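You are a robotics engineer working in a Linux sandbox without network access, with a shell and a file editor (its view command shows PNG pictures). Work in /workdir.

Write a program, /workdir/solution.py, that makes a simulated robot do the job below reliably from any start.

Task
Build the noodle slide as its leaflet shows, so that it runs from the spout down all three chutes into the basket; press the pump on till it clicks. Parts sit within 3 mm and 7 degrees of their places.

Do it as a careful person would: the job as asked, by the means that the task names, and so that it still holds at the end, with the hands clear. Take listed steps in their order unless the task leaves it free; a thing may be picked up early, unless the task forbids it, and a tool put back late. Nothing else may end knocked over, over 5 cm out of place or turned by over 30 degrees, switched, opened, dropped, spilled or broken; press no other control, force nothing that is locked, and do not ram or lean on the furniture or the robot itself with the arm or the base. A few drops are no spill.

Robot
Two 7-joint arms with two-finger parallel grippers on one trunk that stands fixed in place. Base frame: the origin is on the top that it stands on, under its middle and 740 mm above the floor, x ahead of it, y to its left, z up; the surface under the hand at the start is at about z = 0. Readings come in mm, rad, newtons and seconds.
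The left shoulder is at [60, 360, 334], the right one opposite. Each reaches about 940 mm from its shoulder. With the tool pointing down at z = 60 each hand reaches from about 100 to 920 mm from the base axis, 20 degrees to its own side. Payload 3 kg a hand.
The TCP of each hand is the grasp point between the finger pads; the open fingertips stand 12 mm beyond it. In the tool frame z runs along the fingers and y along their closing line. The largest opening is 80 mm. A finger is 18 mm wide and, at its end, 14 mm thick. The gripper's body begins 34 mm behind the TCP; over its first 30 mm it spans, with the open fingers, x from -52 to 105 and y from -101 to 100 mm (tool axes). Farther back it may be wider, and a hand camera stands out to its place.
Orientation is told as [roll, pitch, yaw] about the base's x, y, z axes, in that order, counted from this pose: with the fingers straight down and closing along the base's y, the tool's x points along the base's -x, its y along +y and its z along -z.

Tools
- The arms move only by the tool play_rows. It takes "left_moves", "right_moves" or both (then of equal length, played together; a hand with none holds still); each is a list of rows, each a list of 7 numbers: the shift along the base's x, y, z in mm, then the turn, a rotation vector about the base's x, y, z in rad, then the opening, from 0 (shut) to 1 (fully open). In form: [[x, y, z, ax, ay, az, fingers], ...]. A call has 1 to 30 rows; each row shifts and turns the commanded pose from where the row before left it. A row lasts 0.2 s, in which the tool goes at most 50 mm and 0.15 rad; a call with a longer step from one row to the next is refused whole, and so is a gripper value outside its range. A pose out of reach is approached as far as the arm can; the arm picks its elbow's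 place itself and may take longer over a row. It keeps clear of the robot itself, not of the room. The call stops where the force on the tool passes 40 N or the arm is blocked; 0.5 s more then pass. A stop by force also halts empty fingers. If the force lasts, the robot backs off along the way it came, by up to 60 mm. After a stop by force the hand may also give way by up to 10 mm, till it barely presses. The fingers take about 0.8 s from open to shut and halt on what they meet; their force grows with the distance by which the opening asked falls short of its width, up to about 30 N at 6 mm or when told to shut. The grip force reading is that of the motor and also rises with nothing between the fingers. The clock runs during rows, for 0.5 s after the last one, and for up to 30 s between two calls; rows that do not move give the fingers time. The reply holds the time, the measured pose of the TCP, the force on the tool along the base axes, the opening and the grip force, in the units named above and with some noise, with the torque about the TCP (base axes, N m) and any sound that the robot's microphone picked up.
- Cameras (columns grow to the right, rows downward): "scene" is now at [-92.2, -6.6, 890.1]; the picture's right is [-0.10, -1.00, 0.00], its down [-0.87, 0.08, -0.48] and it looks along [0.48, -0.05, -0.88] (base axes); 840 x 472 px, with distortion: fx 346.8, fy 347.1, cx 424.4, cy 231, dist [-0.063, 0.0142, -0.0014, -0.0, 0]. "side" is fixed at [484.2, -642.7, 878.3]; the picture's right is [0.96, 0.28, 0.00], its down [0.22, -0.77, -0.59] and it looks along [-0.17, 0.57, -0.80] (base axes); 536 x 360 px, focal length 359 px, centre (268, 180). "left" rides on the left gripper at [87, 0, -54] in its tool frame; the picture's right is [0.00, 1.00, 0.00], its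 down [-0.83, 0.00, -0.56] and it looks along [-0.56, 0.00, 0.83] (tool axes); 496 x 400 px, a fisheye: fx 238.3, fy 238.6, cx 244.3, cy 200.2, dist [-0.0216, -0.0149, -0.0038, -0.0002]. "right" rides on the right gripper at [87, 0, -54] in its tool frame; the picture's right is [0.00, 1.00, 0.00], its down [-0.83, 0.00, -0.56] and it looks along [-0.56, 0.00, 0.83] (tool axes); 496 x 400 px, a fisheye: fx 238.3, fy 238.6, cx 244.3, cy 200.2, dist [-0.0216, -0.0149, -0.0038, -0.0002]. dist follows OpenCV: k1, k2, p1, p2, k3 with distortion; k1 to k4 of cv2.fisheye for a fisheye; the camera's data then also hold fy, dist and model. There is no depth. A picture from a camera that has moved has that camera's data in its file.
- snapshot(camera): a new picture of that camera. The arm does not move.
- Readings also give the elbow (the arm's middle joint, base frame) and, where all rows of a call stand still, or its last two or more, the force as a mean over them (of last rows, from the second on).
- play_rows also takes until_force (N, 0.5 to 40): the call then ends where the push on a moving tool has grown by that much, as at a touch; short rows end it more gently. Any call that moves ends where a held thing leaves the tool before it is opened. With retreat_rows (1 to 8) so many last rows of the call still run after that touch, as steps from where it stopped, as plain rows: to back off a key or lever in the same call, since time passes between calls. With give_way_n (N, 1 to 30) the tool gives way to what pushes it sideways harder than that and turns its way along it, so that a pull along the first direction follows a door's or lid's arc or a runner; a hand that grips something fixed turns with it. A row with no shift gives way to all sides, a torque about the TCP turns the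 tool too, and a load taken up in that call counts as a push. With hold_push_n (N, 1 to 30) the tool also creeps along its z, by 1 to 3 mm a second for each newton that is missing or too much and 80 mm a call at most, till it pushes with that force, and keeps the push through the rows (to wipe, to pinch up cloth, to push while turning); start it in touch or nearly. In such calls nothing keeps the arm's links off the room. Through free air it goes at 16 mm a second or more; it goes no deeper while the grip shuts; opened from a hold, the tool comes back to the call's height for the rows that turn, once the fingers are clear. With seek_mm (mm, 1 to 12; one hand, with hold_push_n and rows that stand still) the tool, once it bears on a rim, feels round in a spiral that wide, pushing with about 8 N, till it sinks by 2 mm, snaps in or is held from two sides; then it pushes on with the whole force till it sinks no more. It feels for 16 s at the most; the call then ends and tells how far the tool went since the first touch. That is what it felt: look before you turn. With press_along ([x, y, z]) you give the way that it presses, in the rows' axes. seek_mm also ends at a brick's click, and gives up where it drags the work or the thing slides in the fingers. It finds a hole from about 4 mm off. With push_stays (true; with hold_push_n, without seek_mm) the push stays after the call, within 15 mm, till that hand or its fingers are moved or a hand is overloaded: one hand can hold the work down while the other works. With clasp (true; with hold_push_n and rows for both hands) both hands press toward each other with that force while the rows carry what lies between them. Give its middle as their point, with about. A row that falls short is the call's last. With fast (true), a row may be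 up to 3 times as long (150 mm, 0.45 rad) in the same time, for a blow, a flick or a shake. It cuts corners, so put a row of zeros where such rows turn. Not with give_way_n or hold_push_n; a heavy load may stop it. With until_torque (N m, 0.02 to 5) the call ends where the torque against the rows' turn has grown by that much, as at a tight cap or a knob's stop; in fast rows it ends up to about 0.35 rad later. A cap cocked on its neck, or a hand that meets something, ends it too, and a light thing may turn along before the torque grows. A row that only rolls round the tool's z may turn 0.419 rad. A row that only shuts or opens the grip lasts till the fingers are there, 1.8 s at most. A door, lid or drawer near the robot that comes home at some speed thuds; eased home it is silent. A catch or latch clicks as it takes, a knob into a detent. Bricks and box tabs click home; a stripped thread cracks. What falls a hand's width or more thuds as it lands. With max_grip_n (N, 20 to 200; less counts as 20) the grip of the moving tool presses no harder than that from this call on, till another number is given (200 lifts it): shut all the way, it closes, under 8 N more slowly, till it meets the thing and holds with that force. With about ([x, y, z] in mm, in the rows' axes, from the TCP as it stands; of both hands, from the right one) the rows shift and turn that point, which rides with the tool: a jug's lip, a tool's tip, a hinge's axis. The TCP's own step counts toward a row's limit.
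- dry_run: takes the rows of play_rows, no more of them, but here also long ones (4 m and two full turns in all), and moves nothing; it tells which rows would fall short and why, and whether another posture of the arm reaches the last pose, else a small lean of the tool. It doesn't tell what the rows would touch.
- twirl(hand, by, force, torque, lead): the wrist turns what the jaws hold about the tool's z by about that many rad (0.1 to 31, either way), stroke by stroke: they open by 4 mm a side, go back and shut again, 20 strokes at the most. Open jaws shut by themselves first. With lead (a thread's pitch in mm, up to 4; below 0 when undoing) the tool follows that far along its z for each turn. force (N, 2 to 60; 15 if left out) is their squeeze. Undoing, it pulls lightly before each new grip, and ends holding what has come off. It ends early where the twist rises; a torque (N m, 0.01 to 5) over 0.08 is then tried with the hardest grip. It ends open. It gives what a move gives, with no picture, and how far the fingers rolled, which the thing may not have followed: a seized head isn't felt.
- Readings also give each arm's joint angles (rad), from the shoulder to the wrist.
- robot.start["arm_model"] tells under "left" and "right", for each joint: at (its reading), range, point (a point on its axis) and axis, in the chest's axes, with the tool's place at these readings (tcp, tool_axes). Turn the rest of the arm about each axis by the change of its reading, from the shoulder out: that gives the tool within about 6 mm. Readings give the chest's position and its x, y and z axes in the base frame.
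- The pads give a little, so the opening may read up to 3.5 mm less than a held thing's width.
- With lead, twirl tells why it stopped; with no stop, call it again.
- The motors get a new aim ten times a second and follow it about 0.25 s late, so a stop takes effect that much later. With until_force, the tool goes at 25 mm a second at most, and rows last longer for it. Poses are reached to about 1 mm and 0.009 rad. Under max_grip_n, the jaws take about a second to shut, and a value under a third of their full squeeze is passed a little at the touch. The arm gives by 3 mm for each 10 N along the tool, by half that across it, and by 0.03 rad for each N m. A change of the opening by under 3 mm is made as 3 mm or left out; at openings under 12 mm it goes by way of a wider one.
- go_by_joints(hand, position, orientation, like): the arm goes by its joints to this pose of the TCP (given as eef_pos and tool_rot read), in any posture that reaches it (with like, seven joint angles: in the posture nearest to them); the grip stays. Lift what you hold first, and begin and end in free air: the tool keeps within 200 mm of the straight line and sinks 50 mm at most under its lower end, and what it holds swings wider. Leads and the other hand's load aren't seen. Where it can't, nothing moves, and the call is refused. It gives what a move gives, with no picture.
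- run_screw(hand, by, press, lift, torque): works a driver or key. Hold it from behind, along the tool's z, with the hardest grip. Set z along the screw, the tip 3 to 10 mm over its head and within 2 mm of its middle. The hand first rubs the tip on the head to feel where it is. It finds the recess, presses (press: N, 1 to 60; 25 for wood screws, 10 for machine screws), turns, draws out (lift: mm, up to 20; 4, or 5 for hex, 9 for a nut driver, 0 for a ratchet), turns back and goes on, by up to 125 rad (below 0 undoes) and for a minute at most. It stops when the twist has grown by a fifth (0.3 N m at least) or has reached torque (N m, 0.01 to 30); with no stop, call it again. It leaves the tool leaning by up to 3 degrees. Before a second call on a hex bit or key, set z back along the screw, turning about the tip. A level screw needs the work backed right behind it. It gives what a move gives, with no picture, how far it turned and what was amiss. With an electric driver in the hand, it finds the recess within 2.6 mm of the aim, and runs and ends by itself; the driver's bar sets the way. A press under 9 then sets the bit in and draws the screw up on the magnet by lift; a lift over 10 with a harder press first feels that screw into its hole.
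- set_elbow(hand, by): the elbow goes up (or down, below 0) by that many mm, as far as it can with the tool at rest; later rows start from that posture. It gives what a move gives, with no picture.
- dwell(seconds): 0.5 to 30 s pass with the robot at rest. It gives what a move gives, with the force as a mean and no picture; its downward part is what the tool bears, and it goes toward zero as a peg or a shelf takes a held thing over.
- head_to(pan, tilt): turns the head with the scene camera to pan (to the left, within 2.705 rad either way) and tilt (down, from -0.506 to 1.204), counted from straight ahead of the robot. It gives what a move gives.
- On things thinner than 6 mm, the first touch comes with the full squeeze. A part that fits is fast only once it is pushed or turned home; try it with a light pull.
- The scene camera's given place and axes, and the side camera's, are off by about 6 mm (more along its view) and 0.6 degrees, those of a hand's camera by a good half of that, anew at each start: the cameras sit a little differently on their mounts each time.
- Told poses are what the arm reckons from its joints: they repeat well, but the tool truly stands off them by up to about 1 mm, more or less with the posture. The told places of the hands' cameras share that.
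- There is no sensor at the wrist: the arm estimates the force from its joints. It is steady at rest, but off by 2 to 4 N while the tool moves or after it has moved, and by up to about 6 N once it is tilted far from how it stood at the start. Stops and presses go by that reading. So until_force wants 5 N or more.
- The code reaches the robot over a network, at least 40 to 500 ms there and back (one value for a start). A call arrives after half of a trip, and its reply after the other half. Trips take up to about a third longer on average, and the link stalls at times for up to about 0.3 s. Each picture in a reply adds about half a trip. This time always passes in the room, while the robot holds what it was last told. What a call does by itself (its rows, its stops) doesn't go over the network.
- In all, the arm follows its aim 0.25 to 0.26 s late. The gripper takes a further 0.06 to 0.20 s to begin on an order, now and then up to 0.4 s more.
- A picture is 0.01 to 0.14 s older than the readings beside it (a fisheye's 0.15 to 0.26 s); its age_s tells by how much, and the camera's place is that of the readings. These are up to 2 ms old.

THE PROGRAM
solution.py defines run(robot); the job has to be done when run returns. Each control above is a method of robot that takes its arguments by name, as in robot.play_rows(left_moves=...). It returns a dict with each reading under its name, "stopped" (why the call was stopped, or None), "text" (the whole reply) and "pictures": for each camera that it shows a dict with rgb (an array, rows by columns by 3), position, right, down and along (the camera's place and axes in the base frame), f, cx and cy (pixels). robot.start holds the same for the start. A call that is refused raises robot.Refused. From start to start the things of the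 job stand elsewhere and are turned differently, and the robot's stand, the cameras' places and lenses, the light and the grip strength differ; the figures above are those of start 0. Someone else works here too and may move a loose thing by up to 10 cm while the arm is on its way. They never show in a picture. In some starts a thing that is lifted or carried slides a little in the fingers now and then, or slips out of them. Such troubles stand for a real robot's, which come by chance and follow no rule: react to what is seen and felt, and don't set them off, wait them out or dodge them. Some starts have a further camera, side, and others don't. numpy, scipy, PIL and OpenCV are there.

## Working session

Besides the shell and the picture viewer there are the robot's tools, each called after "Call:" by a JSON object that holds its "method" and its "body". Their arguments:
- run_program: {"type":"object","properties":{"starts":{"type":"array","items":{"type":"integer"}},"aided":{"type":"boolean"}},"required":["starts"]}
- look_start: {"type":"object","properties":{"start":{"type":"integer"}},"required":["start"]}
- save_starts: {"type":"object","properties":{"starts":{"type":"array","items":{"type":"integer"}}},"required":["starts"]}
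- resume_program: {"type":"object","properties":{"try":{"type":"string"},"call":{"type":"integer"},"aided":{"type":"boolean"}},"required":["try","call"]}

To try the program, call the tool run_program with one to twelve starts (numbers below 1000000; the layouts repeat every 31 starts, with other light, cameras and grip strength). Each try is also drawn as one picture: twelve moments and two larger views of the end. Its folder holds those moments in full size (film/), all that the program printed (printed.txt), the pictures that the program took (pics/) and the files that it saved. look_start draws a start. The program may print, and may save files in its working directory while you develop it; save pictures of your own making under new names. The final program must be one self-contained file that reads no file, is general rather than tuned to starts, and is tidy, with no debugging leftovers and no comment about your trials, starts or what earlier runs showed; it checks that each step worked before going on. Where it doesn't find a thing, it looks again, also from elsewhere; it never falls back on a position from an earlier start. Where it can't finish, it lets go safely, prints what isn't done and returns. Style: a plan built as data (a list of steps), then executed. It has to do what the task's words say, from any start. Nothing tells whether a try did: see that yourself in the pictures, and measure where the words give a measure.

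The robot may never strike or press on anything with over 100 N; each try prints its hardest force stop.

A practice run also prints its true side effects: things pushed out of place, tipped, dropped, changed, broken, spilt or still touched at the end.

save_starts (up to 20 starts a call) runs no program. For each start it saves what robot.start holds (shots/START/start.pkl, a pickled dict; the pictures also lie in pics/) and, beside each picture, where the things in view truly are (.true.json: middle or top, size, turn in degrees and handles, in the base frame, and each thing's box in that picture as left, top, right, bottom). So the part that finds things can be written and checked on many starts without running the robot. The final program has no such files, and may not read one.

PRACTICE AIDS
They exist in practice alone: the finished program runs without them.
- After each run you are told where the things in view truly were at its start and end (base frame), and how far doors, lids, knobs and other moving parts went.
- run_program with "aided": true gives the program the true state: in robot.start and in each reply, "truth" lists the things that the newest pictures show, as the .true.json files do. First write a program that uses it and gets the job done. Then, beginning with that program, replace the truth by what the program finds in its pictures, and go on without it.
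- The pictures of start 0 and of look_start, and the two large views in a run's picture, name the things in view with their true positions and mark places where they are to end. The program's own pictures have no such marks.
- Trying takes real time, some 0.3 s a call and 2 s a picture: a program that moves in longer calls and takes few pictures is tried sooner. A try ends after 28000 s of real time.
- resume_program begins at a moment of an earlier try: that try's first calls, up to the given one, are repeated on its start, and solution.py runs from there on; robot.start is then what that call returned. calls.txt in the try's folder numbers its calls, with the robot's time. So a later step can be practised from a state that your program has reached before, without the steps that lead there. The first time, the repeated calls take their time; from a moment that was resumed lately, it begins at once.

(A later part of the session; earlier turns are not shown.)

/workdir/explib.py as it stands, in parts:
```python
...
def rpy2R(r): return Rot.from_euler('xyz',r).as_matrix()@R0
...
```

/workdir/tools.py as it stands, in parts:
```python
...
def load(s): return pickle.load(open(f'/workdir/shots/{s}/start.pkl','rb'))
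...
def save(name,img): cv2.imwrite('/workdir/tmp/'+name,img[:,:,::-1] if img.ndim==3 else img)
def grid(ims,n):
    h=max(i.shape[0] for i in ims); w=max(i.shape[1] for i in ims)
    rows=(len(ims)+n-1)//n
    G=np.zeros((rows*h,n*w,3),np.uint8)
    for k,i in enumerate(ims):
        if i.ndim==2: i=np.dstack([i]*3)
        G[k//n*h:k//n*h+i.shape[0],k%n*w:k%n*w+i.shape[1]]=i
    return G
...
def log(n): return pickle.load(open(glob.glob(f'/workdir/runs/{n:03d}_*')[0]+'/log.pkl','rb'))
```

```bash
cd /workdir; mkdir -p src; cat > src/a_geometry.py <<'E'
import itertools
from dataclasses import dataclass, field

import cv2
import numpy as np
from scipy import ndimage
from scipy.spatial import cKDTree
from scipy.spatial.transform import Rotation

# ---------------------------------------------------------------------------
# Geometry. Lengths are in mm; a pose is a 4 x 4 matrix.
# ---------------------------------------------------------------------------

X, Y, Z = np.eye(3)
FINGERS_DOWN = np.diag([-1.0, 1.0, -1.0, 1.0])


def unit(v):
    return v / (np.linalg.norm(v, axis=-1, keepdims=True) + 1e-12)


def shift(*offset):
    T = np.eye(4)
    T[:3, 3] = np.ravel(offset)
    return T


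def spin(vector):
    """The pose that turns by a rotation vector."""
    T = np.eye(4)
    T[:3, :3] = cv2.Rodrigues(np.array(vector, float))[0]
    return T


def turn(axis, degrees):
    return spin(unit(np.asarray(axis, float)) * np.radians(degrees))


def frame(x, z, origin):
    """The pose with this z axis, and an x axis as near to x as can be."""
    z = unit(np.asarray(z, float))
    y = unit(np.cross(z, x))
    T = shift(origin)
    T[:3, :3] = np.column_stack([np.cross(y, z), y, z])
    return T


def inv(T):
    return np.linalg.inv(T)


def apply(T, points):
    return np.asarray(points) @ T[:3, :3].T + T[:3, 3]


def place_of(T):
    return T[:3, 3]


def nudged(T, step):
    """The pose shifted by step[:3] and turned by step[3:] about its origin."""
    return shift(place_of(T) + step[:3]) @ spin(step[3:]) @ shift(-place_of(T)) @ T


def step_between(A, B):
    """The step that nudges A onto B."""
    vector = Rotation.from_matrix(B[:3, :3] @ A[:3, :3].T).as_rotvec()
    return np.concatenate([place_of(B) - place_of(A), vector])


def gap_between(A, B):
    """Distance in mm and angle in degrees between two poses."""
    step = step_between(A, B)
    return np.linalg.norm(step[:3]), np.degrees(np.linalg.norm(step[3:]))


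def poses_between(A, B, mm, rad):
    """Evenly spaced poses after A, up to B."""
    step = step_between(A, B)
    count = int(max(np.linalg.norm(step[:3]) / mm, np.linalg.norm(step[3:]) / rad)) + 1
    return [nudged(A, step * (i + 1) / count) for i in range(count)]


def yaw_of(T):
    return np.degrees(np.arctan2(T[1, 0] - T[0, 1], T[0, 0] + T[1, 1]))


def tilt_of(T):
    return np.degrees(np.arccos(np.clip(T[2, 2], -1, 1)))


def upright(x, y, z, yaw):
    return shift(x, y, z) @ turn(Z, yaw)


def wrap(angle, period=360.0):
    return (angle + period / 2) % period - period / 2
E
cat > src/c_arm.py <<'E'


# ---------------------------------------------------------------------------
# The robot's own shape and kinematics
# ---------------------------------------------------------------------------

MAX_OPENING = 80.0
CAMERA_ON_TOOL = frame(Y, [-0.56, 0.0, 0.83], [87.0, 0.0, -54.0])

# Boxes in the tool frame, as (lowest corner, highest corner).
PALM_BOXES = np.array([
    [[-20, -101, -60], [20, 101, -34]],
    [[-30, -102, -110], [30, 102, -52]],
    [[-52, -19, -83], [-28, 19, -44]],
    [[-46, -46, -250], [46, 46, -105]],
    [[-32, -92, -162], [32, 100, -105]],
    [[28, -7, -98], [84, 7, -66]],
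    [[75, -15, -82], [112, 15, -46]],
], float)


def finger_boxes(opening):
    half = opening / 2
    one = np.array([[[-9, half, -7], [9, half + 14.5, 12]],
                    [[-10, half + 3, -17], [10, half + 21, -7]],
                    [[-10.5, half + 2, -35], [10.5, half + 26.5, -17]]])
    other = one.copy()
    other[:, :, 1] = -one[:, ::-1, 1]
    return np.concatenate([one, other])


class Arm:
    """Kinematics of one arm, for many postures at once, and balls that enclose its links."""

    def __init__(self, start, side):
        model = start["arm_model"][side]
        chest = shift(start["chest position"])
        chest[:3, :3] = np.transpose(start["chest axes"])
        self.at = np.array(model["at"])
        self.low, self.high = np.transpose(model["range"])
        self.points = apply(chest, model["point"])
        self.axes = unit(np.array(model["axis"]) @ chest[:3, :3].T)
        self.tool = chest @ frame(model["tool_axes"][0], model["tool_axes"][2], model["tcp"])
        self.shoulder = self.points[1]
        self.sense = np.sign(self.axes[0, 2])
        self.twists = np.zeros((7, 4, 4))
        self.twists[:, :3, :3] = np.cross(np.eye(3), self.axes[:, None])
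        self.twists[:, :3, 3] = np.cross(self.points, self.axes)
        self._enclose_links()

    def _enclose_links(self):
        _, shoulder, bend, elbow, wrist, _, flange = self.points
        _, pitch2, _, pitch4, roll5, pitch6, _ = self.axes
        upper = unit(bend - shoulder)
        fore = roll5 * np.sign(roll5 @ (wrist - elbow))
        along = self.tool[:3, 2]
        balls = [(0, shoulder - Z * d, 62) for d in (280, 220, 160, 100)]
        balls += [(0, shoulder - pitch2 * d, 60) for d in (20, 75)]
        balls += [(1, shoulder + pitch2 * d, 60) for d in (20, 75)]
        balls += [(1, shoulder + upper * d, 60) for d in (110, 170)]
        balls += [(2, bend - upper * d, 57) for d in (90, 40)]
        balls += [(2, elbow + pitch4 * d, 55) for d in (15, 60)]
        balls += [(3, elbow - pitch4 * d, 55) for d in (15, 60)]
        balls += [(3, wrist - fore * d, 58) for d in (330, 280)]
        balls += [(4, wrist - fore * a + pitch6 * b, r) for a, b, r in
                  ((220, 0, 60), (175, 45, 50), (120, 80, 36), (70, 88, 36), (0, 45, 58), (0, 78, 54))]
        balls += [(5, wrist, 52), (5, flange - along * 100, 52), (5, flange - along * 140, 52)]
        balls += [(6, flange - along * 40, 48)]
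        self.ball_link = np.array([b[0] for b in balls])
        self.ball_centre = np.array([[*b[1], 1.0] for b in balls])
        self.ball_radius = np.array([b[2] for b in balls], float)

    def links(self, q):
        """How each link has moved since the model's readings: (postures, 7, 4, 4)."""
        angle = (np.atleast_2d(q) - self.at)[:, :, None, None]
        moved = np.eye(4) + np.sin(angle) * self.twists + (1 - np.cos(angle)) * (self.twists @ self.twists)
        for i in range(1, 7):
            moved[:, i] = moved[:, i - 1] @ moved[:, i]
        return moved

    def tools(self, q):
        return self.links(q)[:, 6] @ self.tool

    def balls(self, q):
        return (self.links(q)[:, self.ball_link, :3] @ self.ball_centre[:, :, None])[..., 0]

    def solve(self, q, goals, rounds):
        """Least joint motion from q towards tool poses; also tells which were reached."""
        q = np.array(np.atleast_2d(q), float)
        lever = 250.0
        for k in range(rounds + 1):
            moved = self.links(q)
            tool = moved[:, 6] @ self.tool
            twist = Rotation.from_matrix(goals[..., :3, :3] @ tool[:, :3, :3].transpose(0, 2, 1)).as_rotvec()
            error = np.hstack([(goals[..., :3, 3] - tool[:, :3, 3]) / lever, twist])
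            size = np.linalg.norm(error, axis=1, keepdims=True)
            if k == rounds or size.max() < 1e-3:
                break
            axes = (moved[:, :, :3, :3] @ self.axes[:, :, None])[..., 0]
            points = (moved[:, :, :3, :3] @ self.points[:, :, None])[..., 0] + moved[:, :, :3, 3]
            J = np.concatenate([np.cross(axes, tool[:, None, :3, 3] - points) / lever, axes], axis=2)
            error *= np.minimum(1, 0.5 / (size + 1e-9))
            for _ in range(2):
                normal = J.transpose(0, 2, 1) @ J + 2e-3 * np.eye(6)
                step = (J @ np.linalg.solve(normal, error[:, :, None]))[..., 0]
                pinned = ((q >= self.high) & (step > 0)) | ((q <= self.low) & (step < 0))
                if not pinned.any():
                    break
                J = J * ~pinned[:, :, None]
            q = np.clip(q + step, self.low, self.high)
        return q, size[:, 0] < 5e-3

    def postures(self, goals, swings=(0.0, -0.6, 0.6, -1.2, 1.2)):
        """Postures with the elbow swung to either side: (goals, swings, 7), and which reach."""
        goals = np.repeat(np.reshape(goals, (-1, 4, 4)), len(swings), axis=0)
        swing = np.resize(swings, len(goals))
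        flange = goals[:, :3, 3] - 200 * goals[:, :3, 2] - self.shoulder
        bearing = np.arctan2(flange[:, 1], flange[:, 0])
        far = np.clip((np.hypot(flange[:, 0], flange[:, 1]) - 300) / 450, 0, 1)
        yaw = np.arctan2(-goals[:, 1, 0] - goals[:, 0, 1], goals[:, 1, 1] - goals[:, 0, 0])
        middle = (self.low[6] + self.high[6]) / 2
        roll = middle + wrap(self.sense * (bearing - yaw) - middle, 2 * np.pi)
        seeds = np.column_stack([self.sense * bearing + 0.9 * swing, 0.2 + 0.6 * far + 0.3 * np.abs(swing),
                                 -swing, 2.6 - 1.3 * far, 0.7 * swing, np.full(len(goals), 1.0), roll])
        q, reached = self.solve(np.clip(seeds, self.low, self.high), goals, 30)
        return q.reshape(-1, len(swings), 7), reached.reshape(-1, len(swings))

    def slack(self, q):
        """How far the tightest joint is from its end, in rad."""
        return np.minimum(q - self.low, self.high - q).min(axis=-1)
E
cat > t1.py <<'E'
exec(open('src/a_geometry.py').read());exec(open('src/c_arm.py').read())
from tools import *
import time
np.set_printoptions(precision=2,suppress=True,linewidth=200)
S=load(0);A={h:Arm(S,h) for h in('left','right')}
L=log(4);prev={}
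for l in L[::1]:
    h=l['cam'];s=l['state'];q=np.array(s[h+'_joint angles'])
    T=shift(s[h+'_eef_pos']);T[:3,:3]=rpy2R(s[h+'_tool_rot'])
    g=gap_between(A[h].tools(q)[0],T)
    if h in prev:
        qq=prev[h][0]
        for P in poses_between(prev[h][1],T,20,.1): qq,ok=A[h].solve(qq,P,4)
        print(h,np.round(g,2),q,qq[0]-q,ok)
    prev[h]=(q,T)
t=time.time();q,ok=A['right'].postures(shift(237,-307,153)@FINGERS_DOWN);print(q,ok,time.time()-t)
E
python3 t1.py | tail -42
```

```text
right [1.62 0.12] [ 0.61  0.8   0.25  1.28 -0.33  1.    0.94] [-0.  0.  0.  0. -0.  0.  0.] [ True]
right [1.57 0.12] [ 0.2   0.31  0.18  2.32 -0.28  0.4   0.62] [-0.02  0.    0.02 -0.   -0.01  0.    0.01] [ True]
right [1.08 0.15] [ 0.33  0.39  0.19  2.18 -0.3   0.48  0.76] [-0.01  0.    0.    0.   -0.    0.    0.  ] [ True]
right [0.19 0.08] [ 0.42  0.49  0.23  2.01 -0.36  0.56  0.9 ] [ 0.03 -0.   -0.03  0.    0.02 -0.   -0.02] [ True]
right [0.41 0.11] [ 0.53  0.62  0.23  1.78 -0.36  0.67  0.99] [-0.01  0.    0.01  0.   -0.   -0.    0.  ] [ True]
right [1.24 0.14] [ 0.65  0.78  0.22  1.5  -0.36  0.81  1.04] [-0.01  0.    0.01  0.   -0.   -0.    0.  ] [ True]
right [0.65 0.06] [0.36 0.33 0.33 2.02 0.27 1.29 0.55] [-0.15  0.02  0.17  0.   -0.05 -0.01  0.04] [ True]
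right [1.17 0.13] [0.49 0.84 0.3  1.48 0.17 1.3  0.66] [-0.  0. -0. -0.  0. -0. -0.] [ True]
right [0.49 0.08] [ 0.73  0.45  0.16  2.06 -0.12  0.64  0.98] [ 0. -0. -0.  0. -0.  0.  0.] [ True]
right [1.55 0.11] [0.44 0.56 0.32 1.97 0.25 1.09 0.58] [ 0.  0. -0.  0.  0. -0.  0.] [ True]
right [0.83 0.03] [ 0.7   0.23  0.23  2.43 -0.1   0.5   1.01] [ 0.  0. -0.  0.  0. -0. -0.] [ True]
right [1.25 0.11] [0.38 0.65 0.25 1.8  0.19 1.21 0.5 ] [ 0.  0. -0.  0.  0. -0. -0.] [ True]
right [0.21 0.11] [ 0.59  0.28  0.16  2.35 -0.09  0.53  0.83] [ 0. -0. -0.  0.  0. -0. -0.] [ True]
right [0.71 0.14] [0.33 0.44 0.23 2.16 0.23 1.07 0.39] [-0.  0. -0.  0.  0. -0.  0.] [ True]
right [1.28 0.13] [ 0.5   0.07  0.23  2.67 -0.03  0.41  0.75] [ 0. -0. -0.  0.  0.  0. -0.] [ True]
right [0.64 0.07] [0.41 0.35 0.3  2.33 0.34 0.96 0.46] [ 0.01 -0.   -0.01  0.    0.   -0.   -0.  ] [ True]
right [1.05 0.1 ] [ 0.6   0.01  0.35  2.75 -0.    0.38  0.96] [ 0. -0. -0.  0.  0. -0. -0.] [ True]
right [1.27 0.15] [0.49 0.57 0.37 2.05 0.28 0.97 0.64] [ 0.01 -0.   -0.01  0.    0.01  0.   -0.  ] [ True]
right [0.17 0.14] [ 0.84  0.27  0.21  2.45 -0.13  0.43  1.16] [ 0. -0. -0.  0.  0. -0. -0.] [ True]
right [0.48 0.16] [ 0.4   0.42 -0.15  2.    0.2   1.31  0.12] [-0.19 -0.01  0.19  0.   -0.07 -0.01  0.06] [ True]
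right [0.79 0.12] [ 0.49 -0.08 -0.13  2.76 -0.14  0.37  0.48] [ 0.01 -0.   -0.01  0.   -0.   -0.    0.  ] [ True]
right [0.85 0.06] [ 0.42  0.15 -0.24  2.44  0.15  1.15  0.07] [ 0.01  0.   -0.02  0.    0.   -0.   -0.  ] [ True]
right [0.17 0.06] [-0.62 -1.06  1.38  3.03  1.38  0.99 -0.53] [ 1.8   0.17 -2.65  0.   -2.7  -0.11  1.66] [ True]
right [0.41 0.08] [-1.23 -0.81  1.49  2.69  0.77  1.44 -0.53] [-0.    0.01  0.    0.   -0.   -0.    0.  ] [ True]
right [0.54 0.14] [-0.72 -1.27  1.32  3.04  1.17  1.46 -0.59] [ 0.01  0.03 -0.01  0.   -0.02 -0.03  0.01] [ True]
right [0.73 0.08] [-0.76 -1.25  1.33  3.02  1.15  1.46 -0.61] [ 0. -0.  0.  0.  0.  0. -0.] [ True]
right [0.54 0.2 ] [-0.76 -1.25  1.32  3.03  1.16  1.45 -0.62] [-0.  0.  0.  0.  0.  0.  0.] [ True]
right [0.66 0.12] [-2.01 -0.72  1.78  2.05  0.48  1.58 -0.55] [ 0.04 -0.27 -0.13 -0.02  0.19  0.13 -0.17] [ True]
right [0.53 0.09] [-1.04 -0.78  1.08  2.85  1.14  0.75 -0.9 ] [ 0.01  0.02 -0.01  0.   -0.01 -0.01  0.01] [ True]
left [0.74 0.11] [ 2.36  0.74 -1.63  3.01  1.57  0.6  -0.74] [-1.41 -1.04  0.53  0.02 -2.92 -0.36  1.91] [ True]
left [0.19 0.08] [ 2.19  0.65 -1.75  2.97  1.47  0.75 -1.95] [ 0.   -0.   -0.    0.   -0.   -0.01 -0.  ] [ True]
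left [0.58 0.15] [ 0.98  1.1  -1.12  1.76  0.84  1.58 -0.51] [ 0.  0. -0. -0.  0.  0. -0.] [ True]
left [1.19 0.15] [ 1.49  0.89 -1.26  2.44  1.45  0.74 -0.85] [ 0.    0.   -0.   -0.    0.01  0.   -0.  ] [ True]
left [0.96 0.12] [ 1.3   0.79 -1.23  2.37  1.36  0.89 -1.96] [-0.01 -0.01  0.01  0.   -0.01 -0.01  0.  ] [ True]
left [0.72 0.14] [ 1.19  1.08 -1.31  2.32  0.86  1.42 -0.84] [ 0.    0.01 -0.   -0.    0.    0.01 -0.  ] [ True]
left [0.53 0.14] [ 1.76  0.94 -1.55  2.94  1.67  0.88 -1.28] [-0.   -0.03 -0.   -0.   -0.01 -0.03 -0.  ] [ True]
left [0.89 0.18] [ 1.52  0.87 -1.6   2.84  1.47  1.05 -2.37] [ 0.    0.01  0.   -0.    0.01  0.01 -0.  ] [ True]
[[[-2.15  0.25  2.56  2.86  2.86 -0.51 -2.47]
  [-1.84  0.33  2.33  2.89  2.67 -0.54 -2.21]
  [ 2.04  0.51 -2.17  3.03 -2.19 -0.58  2.08]
  [-1.86  1.73  1.73  3.04 -1.33  1.84  1.2 ]
  [ 2.86  0.77 -2.32  3.04  0.64  1.02 -0.11]]] [[ True  True False False False]] 0.007936239242553711
```

```bash
cd /workdir; cat > exp2.py <<'E'
import pickle,time
def rpy(T): return Rotation.from_matrix((T@FINGERS_DOWN)[:3,:3]).as_euler('xyz')
def viewpoint(target,dist,yaw,elev):
    R=turn(Z,yaw)@turn(Y,elev-56)@FINGERS_DOWN
    cam=R@CAMERA_ON_TOOL
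    return shift(np.array(target)-cam[:3,2]*dist-cam[:3,3])@R
class E:
    def __init__(s,robot):
        s.r=robot;s.last=robot.start;s.A={h:Arm(robot.start,h) for h in('left','right')};s.log=[];s.g={'left':1,'right':1}
    def T(s,h):
        T=shift(s.last[h+'_eef_pos']);T[:3,:3]=Rotation.from_euler('xyz',s.last[h+'_tool_rot']).as_matrix();return T@FINGERS_DOWN
    def jump(s,h,T):
        q,ok=s.A[h].postures(T);q=q[0];ok=ok[0]
        cost=np.abs(q[:,2])*.3-np.minimum(s.A[h].slack(q),.3)*3+100*~ok
        if not ok.any(): print('unreachable',place_of(T));return False
        q=q[np.argmin(cost)];t0=s.last['time']
        try: s.last=s.r.go_by_joints(hand=h,position=place_of(T).tolist(),orientation=rpy(T).tolist(),like=q.tolist())
        except s.r.Refused as e: print('REFUSED',e);return False
        print('jump',h,place_of(T).round(),'dt %.1f'%(s.last['time']-t0),np.round(gap_between(s.T(h),T),2),(np.array(s.last[h+'_joint angles'])-q).round(2),s.last['stopped'])
        return True
    def line(s,h,T,mm=40,rad=.14,pad=1,g=None,**k):
        if g is not None: s.g[h]=g
        P=[s.T(h)]+poses_between(s.T(h),T,mm,rad)
        rows=[[*map(float,step_between(a,b)),s.g[h]] for a,b in zip(P,P[1:])]+[[0]*6+[s.g[h]]]*pad
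        while rows:
            s.last=s.r.play_rows(**{h+'_moves':rows[:30]},**k);rows=rows[30:]
            if s.last['stopped']: print('STOP',s.last['stopped'][:110]);break
        print('line',h,place_of(T).round(1),'err',step_between(T,s.T(h))[:3].round(1),'F',s.last[h+'_wrist_force'],'w',s.last[h+'_grip_width'])
    def snap(s,c,tag=''):
        r=s.r.snapshot(camera=c)
        s.log.append(dict(tag=tag,cam=c,pic=r['pictures'][c],truth=r.get('truth'),state={k:v for k,v in s.last.items() if k not in('pictures','truth')}))
        return r
    def done(s): pickle.dump(s.log,open('log.pkl','wb'))
def survey(e):
    tr=e.r.start['truth'];b=np.array([t for t in tr if 'basin' in t['name']][0]['centre'])
    def park(h,s): return shift(400,s*max(430,s*b[1]+400),450)@FINGERS_DOWN
    for h,s in(('left',1),('right',-1)): e.jump(h,park(h,s))
    e.last=e.r.head_to(pan=float(np.arctan2(b[1],b[0]+90)),tilt=1.1)
    print(e.last['pictures'].keys())
    e.snap('scene','survey')
    for h,s in(('left',1),('right',-1)):
        cy=b[1]+s*310
        for a in (((330,cy,20),340,-s*150,60),(b,260,-s*75,60),(b,200,0,70),(b,380,0,85),(b,260,s*60,60),((350,cy+s*50,20),340,s*60,58),((430,cy,20),340,0,62),((300,cy,20),380,0,90)):
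            if e.jump(h,viewpoint(*a)): e.snap(h,'survey')
        e.jump(h,park(h,s))
E
cat > exp1.py <<'E'
def run(robot):
    e=E(robot);survey(e);e.done()
E
cat src/a_geometry.py src/c_arm.py exp2.py exp1.py > solution.py
```

```text
(no output)
```

Call:
{"method": "run_program", "body": {"starts": [6], "aided": true}}

```text
start 6: the program ran to its end; ended at 55 s after 38 calls; force stops 0; side effects: none; picture: runs/006_start6/film.png
truly, at the start (base frame, mm): noodle slide basin middle [378.0, 106.0, 25.0], turned -91.0 degrees; bamboo joint middle [447.0, -231.0, 36.0], turned 174.0 degrees; bamboo chute middle [213.0, 388.0, 32.0], turned 127.0 degrees; bamboo joint middle [202.0, -38.0, 15.0], turned 179.0 degrees; bamboo joint middle [542.0, -266.0, 15.0], turned 92.0 degrees; bamboo chute middle [324.0, 370.0, 32.0], turned -91.0 degrees; bamboo joint middle [283.0, -311.0, 36.0], turned 15.0 degrees; bamboo joint middle [367.0, -57.0, 25.0], turned -180.0 degrees; bamboo joint middle [161.0, -126.0, 15.0], turned -94.0 degrees; bamboo chute middle [519.0, 409.0, 24.0], turned 50.0 degrees; noodle basket middle [455.0, -135.0, 33.0], turned -90.0 degrees; spring onion dish middle [167.0, -250.0, 19.0], turned -19.0 degrees; riser pipe middle [465.0, -305.0, 85.0], turned -90.0 degrees; water spout middle [430.0, 558.0, 17.0], turned 55.0 degrees; water pump middle [377.0, -167.0, 28.0], turned 53.0 degrees; bamboo joint board middle [355.0, -215.0, 11.0], turned -90.0 degrees
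truly, at the end (base frame, mm): noodle slide basin middle [378.0, 106.0, 25.0], turned -91.0 degrees; bamboo joint middle [447.0, -231.0, 36.0], turned 174.0 degrees; bamboo chute middle [213.0, 388.0, 32.0], turned 127.0 degrees; bamboo joint middle [202.0, -38.0, 15.0], turned 179.0 degrees; bamboo joint middle [542.0, -266.0, 15.0], turned 92.0 degrees; bamboo chute middle [324.0, 370.0, 32.0], turned -91.0 degrees; bamboo joint middle [283.0, -311.0, 36.0], turned 15.0 degrees; bamboo joint middle [367.0, -57.0, 25.0], turned -180.0 degrees; bamboo joint middle [161.0, -126.0, 15.0], turned -94.0 degrees; bamboo chute middle [519.0, 409.0, 24.0], turned 50.0 degrees; noodle basket middle [455.0, -135.0, 33.0], turned -90.0 degrees; spring onion dish middle [167.0, -250.0, 19.0], turned -19.0 degrees; riser pipe middle [465.0, -305.0, 85.0], turned -90.0 degrees; water spout middle [430.0, 558.0, 17.0], turned 55.0 degrees; water pump middle [377.0, -167.0, 28.0], turned 53.0 degrees
jump left [400. 506. 450.] dt 2.7 [1.27 0.26] [ 0.02  0.   -0.01 -0.   -0.01  0.    0.01] None
jump right [ 400. -430.  450.] dt 1.9 [0.1 0. ] [ 0.01  0.   -0.    0.   -0.   -0.    0.  ] None
dict_keys([])
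jump left [405. 460. 254.] dt 5.1 [0.67 0.34] [ 0.04 -0.   -0.04  0.   -0.03 -0.01  0.02] None
jump left [366. 151. 190.] dt 3.9 [0.36 0.13] [-0.01  0.    0.01 -0.    0.    0.   -0.  ] None
jump left [381. 106. 139.] dt 2.5 [0.94 0.16] [-0.01  0.    0.01 -0.   -0.    0.    0.  ] None
jump left [395. 106. 314.] dt 2.1 [0.99 0.24] [ 0.03 -0.   -0.03  0.   -0.   -0.    0.  ] None
jump left [354.  65. 190.] dt 2.7 [0.8  0.22] [-0.1  -0.    0.1  -0.    0.03  0.   -0.03] None
jump left [302. 384. 251.] dt 3.4 [0.25 0.31] [ 0.04  0.04 -0.04  0.01 -0.03 -0.04  0.03] None
jump left [351. 416. 257.] dt 2.2 [0.35 0.2 ] [ 0. -0. -0.  0. -0. -0.  0.] None
jump left [342. 416. 307.] dt 1.8 [0.47 0.23] [-0. -0.  0.  0.  0. -0. -0.] None
jump left [400. 506. 450.] dt 2.2 [1.14 0.28] [ 0.02  0.   -0.01 -0.   -0.01 -0.    0.01] None
jump right [ 405. -248.  254.] dt 3.6 [0.55 0.12] [-0.01  0.    0.01  0.    0.   -0.   -0.  ] None
jump right [366.  61. 190.] dt 3.6 [0.32 0.2 ] [-0.11  0.    0.11  0.   -0.02 -0.    0.02] None
jump right [381. 106. 139.] dt 2.5 [0.53 0.22] [ 0.  0. -0. -0. -0.  0.  0.] None
jump right [395. 106. 314.] dt 1.8 [0.67 0.17] [ 0.  0.  0. -0. -0.  0.  0.] None
jump right [354. 147. 190.] dt 2.5 [0.34 0.23] [-0.05 -0.01  0.05  0.   -0.02 -0.01  0.01] None
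jump right [ 302. -172.  251.] dt 2.7 [0.32 0.1 ] [-0.03 -0.    0.03 -0.    0.02  0.   -0.02] None
jump right [ 351. -204.  257.] dt 2.6 [0.42 0.12] [ 0.01 -0.   -0.01  0.   -0.01 -0.    0.01] None
jump right [ 342. -204.  307.] dt 1.8 [0.18 0.26] [-0.01 -0.    0.01  0.    0.   -0.   -0.  ] None
jump right [ 400. -430.  450.] dt 2.0 [0.   0.16] [ 0.  0. -0. -0. -0.  0.  0.] None
```

```bash
cd /workdir; cat runs/006*/printed.txt|head -8; python3 -c "
from tools import *
L=log(6)
save('b.png',grid([l['pic']['rgb'][::-1,::-1] for l in L[1:]],4))
"
```

```text
jump left [400. 506. 450.] dt 2.7 [1.27 0.26] [ 0.02  0.   -0.01 -0.   -0.01  0.    0.01] None
jump right [ 400. -430.  450.] dt 1.9 [0.1 0. ] [ 0.01  0.   -0.    0.   -0.   -0.    0.  ] None
dict_keys([])
jump left [405. 460. 254.] dt 5.1 [0.67 0.34] [ 0.04 -0.   -0.04  0.   -0.03 -0.01  0.02] None
jump left [366. 151. 190.] dt 3.9 [0.36 0.13] [-0.01  0.    0.01 -0.    0.    0.   -0.  ] None
jump left [381. 106. 139.] dt 2.5 [0.94 0.16] [-0.01  0.    0.01 -0.   -0.    0.    0.  ] None
jump left [395. 106. 314.] dt 2.1 [0.99 0.24] [ 0.03 -0.   -0.03  0.   -0.   -0.    0.  ] None
jump left [354.  65. 190.] dt 2.7 [0.8  0.22] [-0.1  -0.    0.1  -0.    0.03  0.   -0.03] None
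```

View /workdir/tmp/b.png

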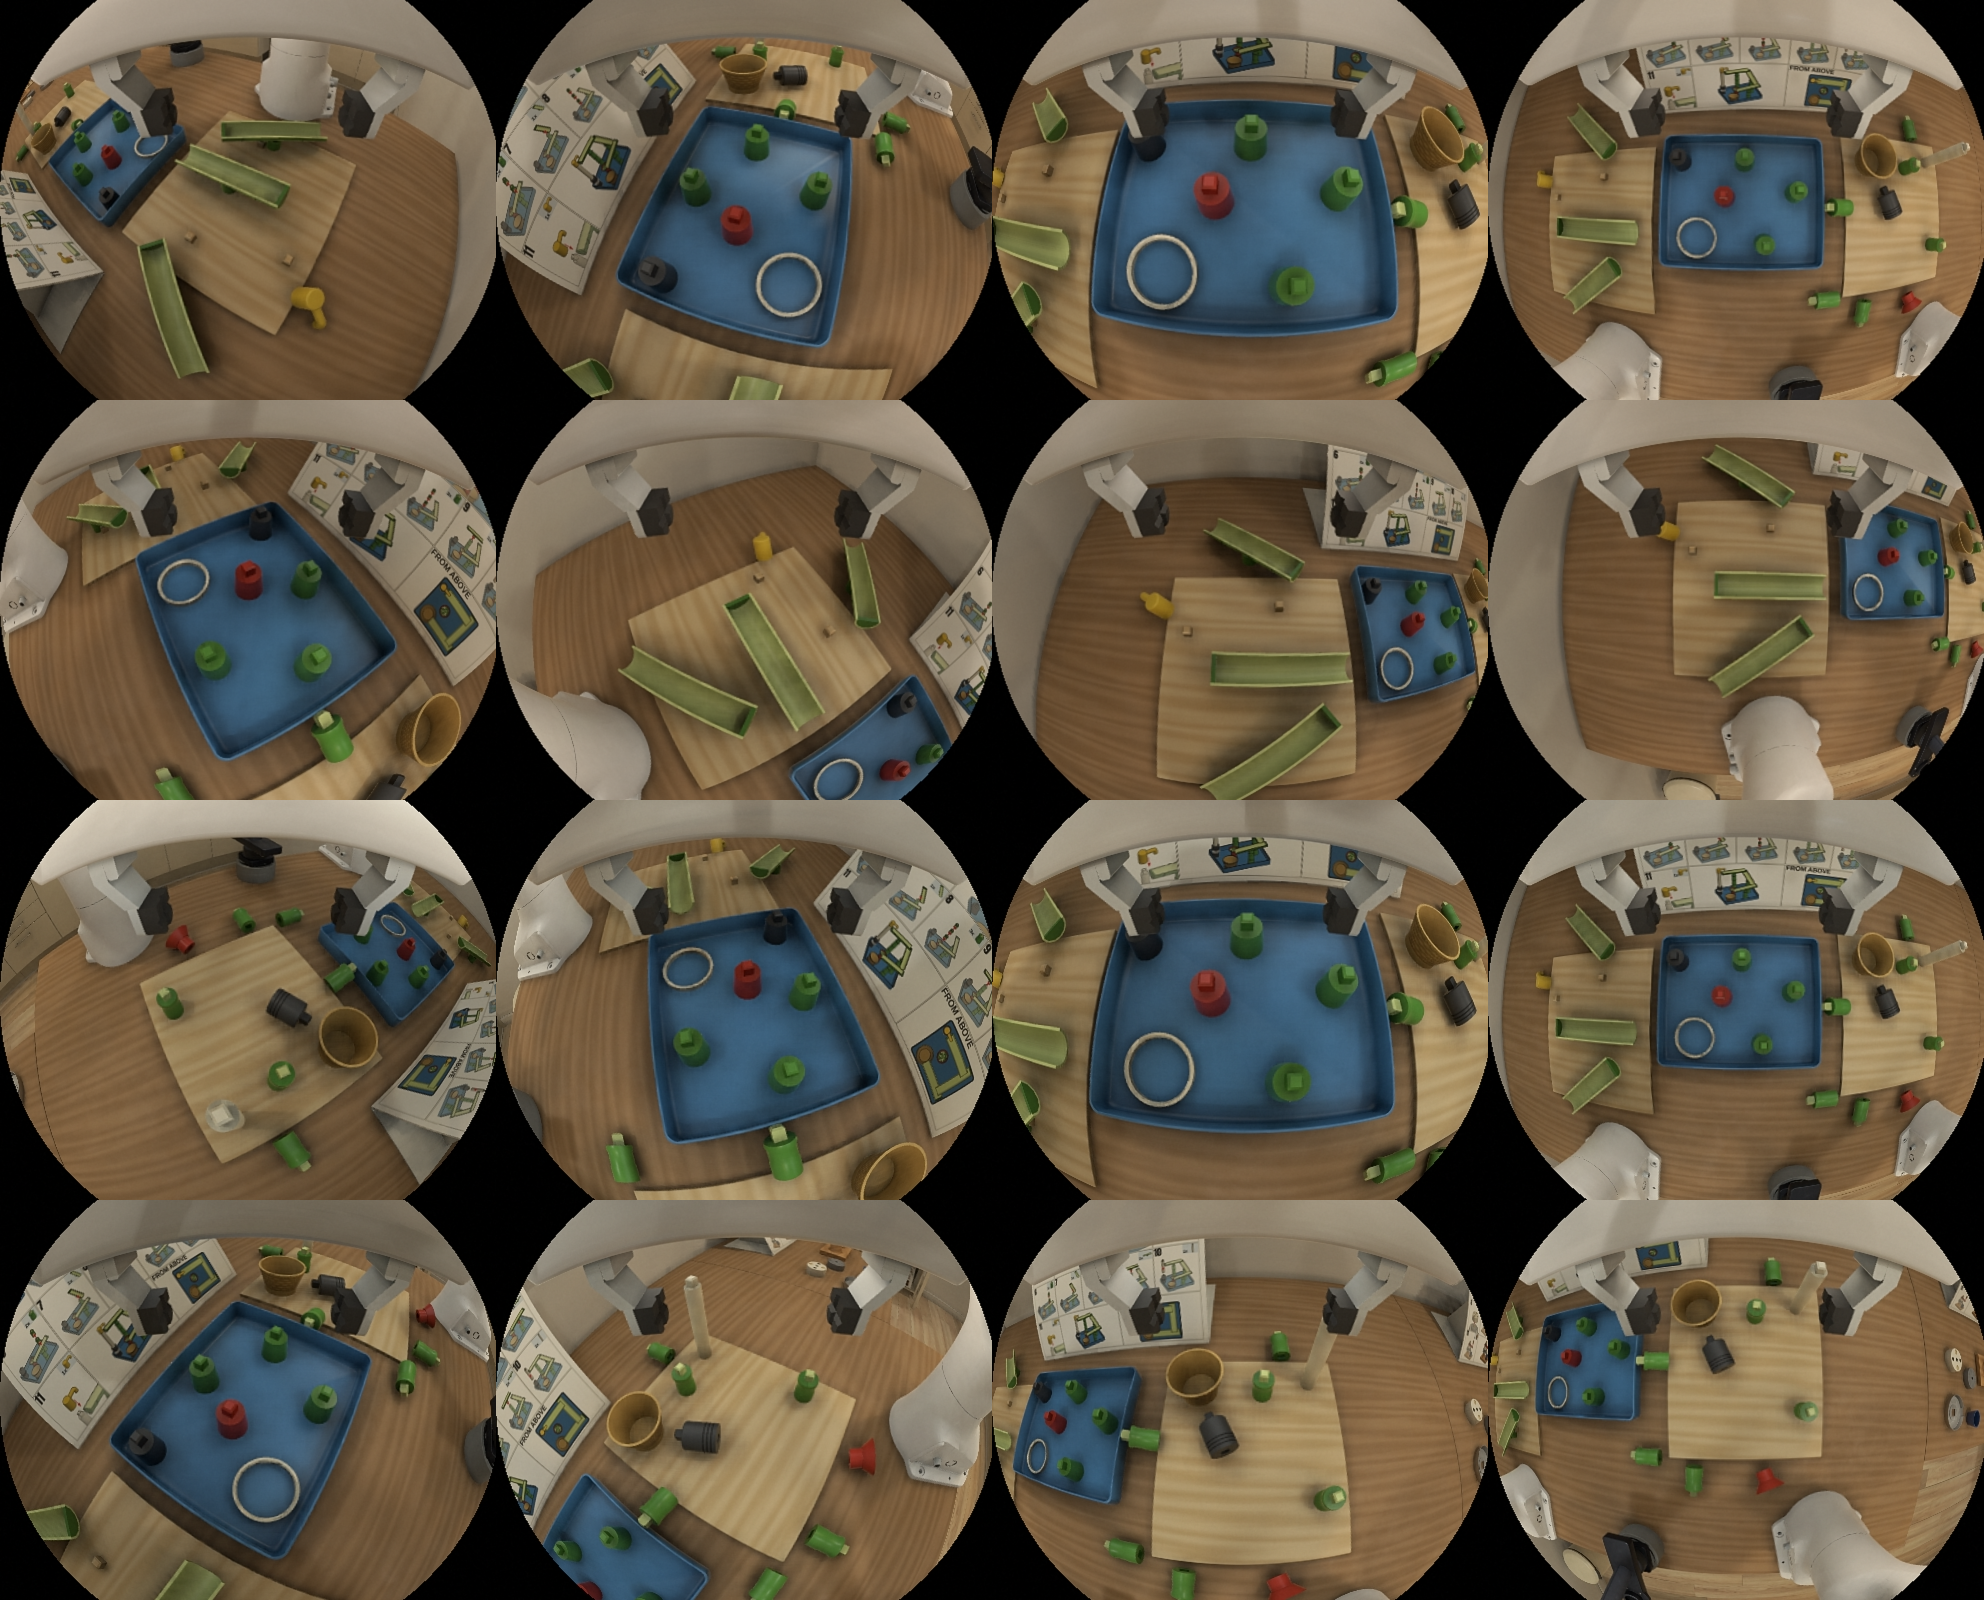

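```bash
cd /workdir; sed -i "s/^        print('jump'/        0 and print('jump'/; s/^        print('line'/        if s.v: print('line'/; s/s.r=robot;/s.r=robot;s.v=0;/; /print(e.last\['pictures'\].keys())/d" exp2.py; cat > exp1.py <<'E'
def show(e,h,T,g,tag,z0,**k):
    s=1 if h=='left' else -1;o='right' if s>0 else 'left'
    up=shift(0,0,200)@T
    e.jump(h,up);e.line(h,shift(0,0,70)@T,g=g);e.line(h,T,mm=15);e.line(h,T,g=0,pad=4,**k)
    print(tag,'width',e.last[h+'_grip_width'],e.last[h+'_gripper_force'])
    e.line(h,up,mm=25);e.snap(h,tag+' held')
    D=shift(420,0,330)@turn(X,-s*90)@turn(Z,-s*90)@FINGERS_DOWN
    e.jump(h,D)
    c=apply(D,[0,0,z0])
    e.jump(o,viewpoint(c,170,0,90));e.snap(o,tag+' side')
    e.jump(o,viewpoint(c+[0,-s*120,0],220,s*90,40))
    e.jump(o,viewpoint(c+[0,-s*20,0],140,s*90,12));e.snap(o,tag+' bottom')
    e.jump(o,shift(400,-s*430,450)@FINGERS_DOWN)
    e.jump(h,up);e.line(h,shift(0,0,40)@T);e.line(h,shift(0,0,.5)@T,mm=8);e.line(h,shift(0,0,.5)@T,g=g,pad=3);e.line(h,up)
    e.jump(h,shift(400,s*430,450)@FINGERS_DOWN)
def run(robot):
    e=E(robot);survey(e)
    show(e,'right',upright(522,-380,30,-60)@FINGERS_DOWN,.85,'dish',15)
    show(e,'right',upright(369,-262,40,0)@FINGERS_DOWN,.6,'joint',10)
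    show(e,'left',upright(412,424,33,2)@FINGERS_DOWN,.6,'spout',10)
    show(e,'left',upright(359,256,48,90)@FINGERS_DOWN,.7,'chute',15)
    e.jump('right',viewpoint([376,-402,28],200,0,90));e.snap('right','pump')
    e.jump('right',viewpoint([376,-402,28],230,200,50));e.snap('right','pump')
    e.v=1
    T=upright(500,-150,250,0)@FINGERS_DOWN
    e.jump('right',T)
    for dd in ([.5,0,0],[.5,0,0],[.5,0,0],[-.5,0,0],[-.5,0,0],[0,.3,0],[0,.3,0],[0,.3,0],[0,0,-.5],[0,0,-.5],[0,0,0],[0,0,0]):
        e.last=robot.play_rows(right_moves=[dd+[0,0,0,1]]);print(dd,e.last['right_eef_pos'],e.last['right_tool_rot'],e.last['time'])
    e.done()
E
cat src/a_geometry.py src/c_arm.py exp2.py exp1.py > solution.py
```

```text
(no output)
```

Call:
{"method": "run_program", "body": {"starts": [30], "aided": true}}

```text
start 30: the program ran to its end; ended at 217 s after 131 calls; force stops 6, the hardest at 52 N; side effects: none; picture: runs/007_start30/film.png
truly, at the start (base frame, mm): noodle slide basin middle [374.0, -28.0, 25.0], turned -90.0 degrees; bamboo joint middle [270.0, -427.0, 36.0], turned 166.0 degrees; bamboo chute middle [190.0, 157.0, 32.0], turned -177.0 degrees; bamboo joint middle [208.0, -159.0, 15.0], turned 175.0 degrees; bamboo joint middle [199.0, -392.0, 36.0], turned -127.0 degrees; bamboo chute middle [359.0, 256.0, 32.0], turned -90.0 degrees; bamboo joint middle [206.0, -450.0, 36.0], turned 160.0 degrees; bamboo joint middle [369.0, -262.0, 36.0], turned 63.0 degrees; bamboo joint middle [220.0, -322.0, 36.0], turned -60.0 degrees; bamboo chute middle [435.0, 268.0, 32.0], turned -87.0 degrees; noodle basket middle [444.0, -257.0, 33.0], turned -93.0 degrees; spring onion dish middle [522.0, -380.0, 17.0], turned 3.0 degrees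; riser pipe middle [445.0, -427.0, 85.0], turned -93.0 degrees; water spout middle [430.0, 425.0, 26.0], turned 2.0 degrees; water pump middle [376.0, -402.0, 28.0], turned 154.0 degrees; noodle slide leaflet middle [641.0, 54.0, 133.0], turned -82.0 degrees
truly, at the end (base frame, mm): noodle slide basin middle [363.0, 24.0, 25.0], turned -87.0 degrees; bamboo joint middle [371.0, -400.0, 65.0], turned -166.0 degrees; bamboo chute middle [190.0, 157.0, 32.0], turned -177.0 degrees; bamboo joint middle [-5.0, 257.0, 15.0], turned 113.0 degrees; bamboo joint middle [293.0, -403.0, 62.0], turned -99.0 degrees; bamboo chute middle [355.0, 338.0, 29.0], turned -94.0 degrees; bamboo joint middle [324.0, -449.0, 69.0], turned -172.0 degrees; bamboo joint middle [387.0, -214.0, 44.0], turned 90.0 degrees; bamboo joint middle [279.0, -333.0, 53.0], turned -33.0 degrees; bamboo chute middle [435.0, 270.0, 32.0], turned -87.0 degrees; noodle basket middle [452.0, -178.0, 40.0], turned -66.0 degrees; spring onion dish middle [550.0, -376.0, 19.0], turned -22.0 degrees; riser pipe middle [523.0, -316.0, 113.0], turned -66.0 degrees; water spout middle [429.0, 427.0, 26.0], turned 3.0 degrees; water pump middle [-5.0, 219.0, 20.0], turned 116.0 degrees; bamboo joint board middle [392.0, -291.0, 28.0], turned -66.0 degrees
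STOP stopped in row 5 (right hand): the force on the tool passed its limit at 40 N (the readings are from after the
STOP stopped in row 3 (right hand): the force on the tool passed its limit at 52 N (the readings are from after the
STOP stopped in row 2 (right hand): the force on the tool passed its limit at 40 N (the readings are from after the
dish width 57.7 2.5
solution.py:279: UserWarning: Gimbal lock detected. Setting third angle to zero since it is not possible to uniquely determine all angles.
  e.jump(h,D)
STOP stopped in row 4 (right hand): the force on the tool passed its limit at 40 N (the readings are from after the
STOP stopped in row 5 (right hand): the force on the tool passed its limit at 44 N (the readings are from after the
STOP stopped in row 2 (right hand): the force on the tool passed its limit at 40 N (the readings are from after the
joint width 29.9 33.5
REFUSED it found no way there; nothing moved
spout width 28.1 34.3
chute width 5.2 34.4
REFUSED it found no way there; nothing moved
[0.5, 0, 0] [500.0, -150.1, 250.2] [-0.003, 0.002, 0.0] 208.4
[0.5, 0, 0] [501.1, -150.2, 249.9] [-0.003, 0.002, 0.0] 209.2
[0.5, 0, 0] [501.0, -150.2, 250.0] [-0.003, 0.002, 0.0] 210.0
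[-0.5, 0, 0] [501.0, -150.2, 250.0] [-0.003, 0.002, 0.0] 210.8
[-0.5, 0, 0] [501.0, -150.2, 250.0] [-0.003, 0.002, 0.0] 211.6
[0, 0.3, 0] [501.0, -150.2, 250.0] [-0.003, 0.002, 0.0] 212.4
[0, 0.3, 0] [500.9, -149.1, 249.9] [-0.003, 0.002, 0.0] 213.3
[0, 0.3, 0] [500.9, -149.2, 249.9] [-0.003, 0.002, 0.0] 214.1
[0, 0, -0.5] [500.9, -149.2, 249.9] [-0.003, 0.002, 0.0] 214.9
[0, 0, -0.5] [500.8, -149.1, 248.9] [-0.003, 0.002, 0.0] 215.7
[0, 0, 0] [500.9, -149.1, 249.0] [-0.003, 0.002, 0.0] 216.5
[0, 0, 0] [500.8, -149.1, 249.0] [-0.003, 0.002, 0.0] 217.3
```

```bash
cd /workdir; python3 -c "
from tools import *
L=log(7)[17:]
print([l['tag'] for l in L])
save('b.png',grid([up(l['pic']['rgb'][::-1,::-1][(40 if 'held' in l['tag'] else 110):,154:344][:190],2) for l in L],5))
"
```

```text
['dish held', 'dish side', 'dish bottom', 'joint held', 'joint side', 'joint bottom', 'spout held', 'spout side', 'spout bottom', 'chute held', 'chute side', 'chute bottom', 'pump', 'pump']
```

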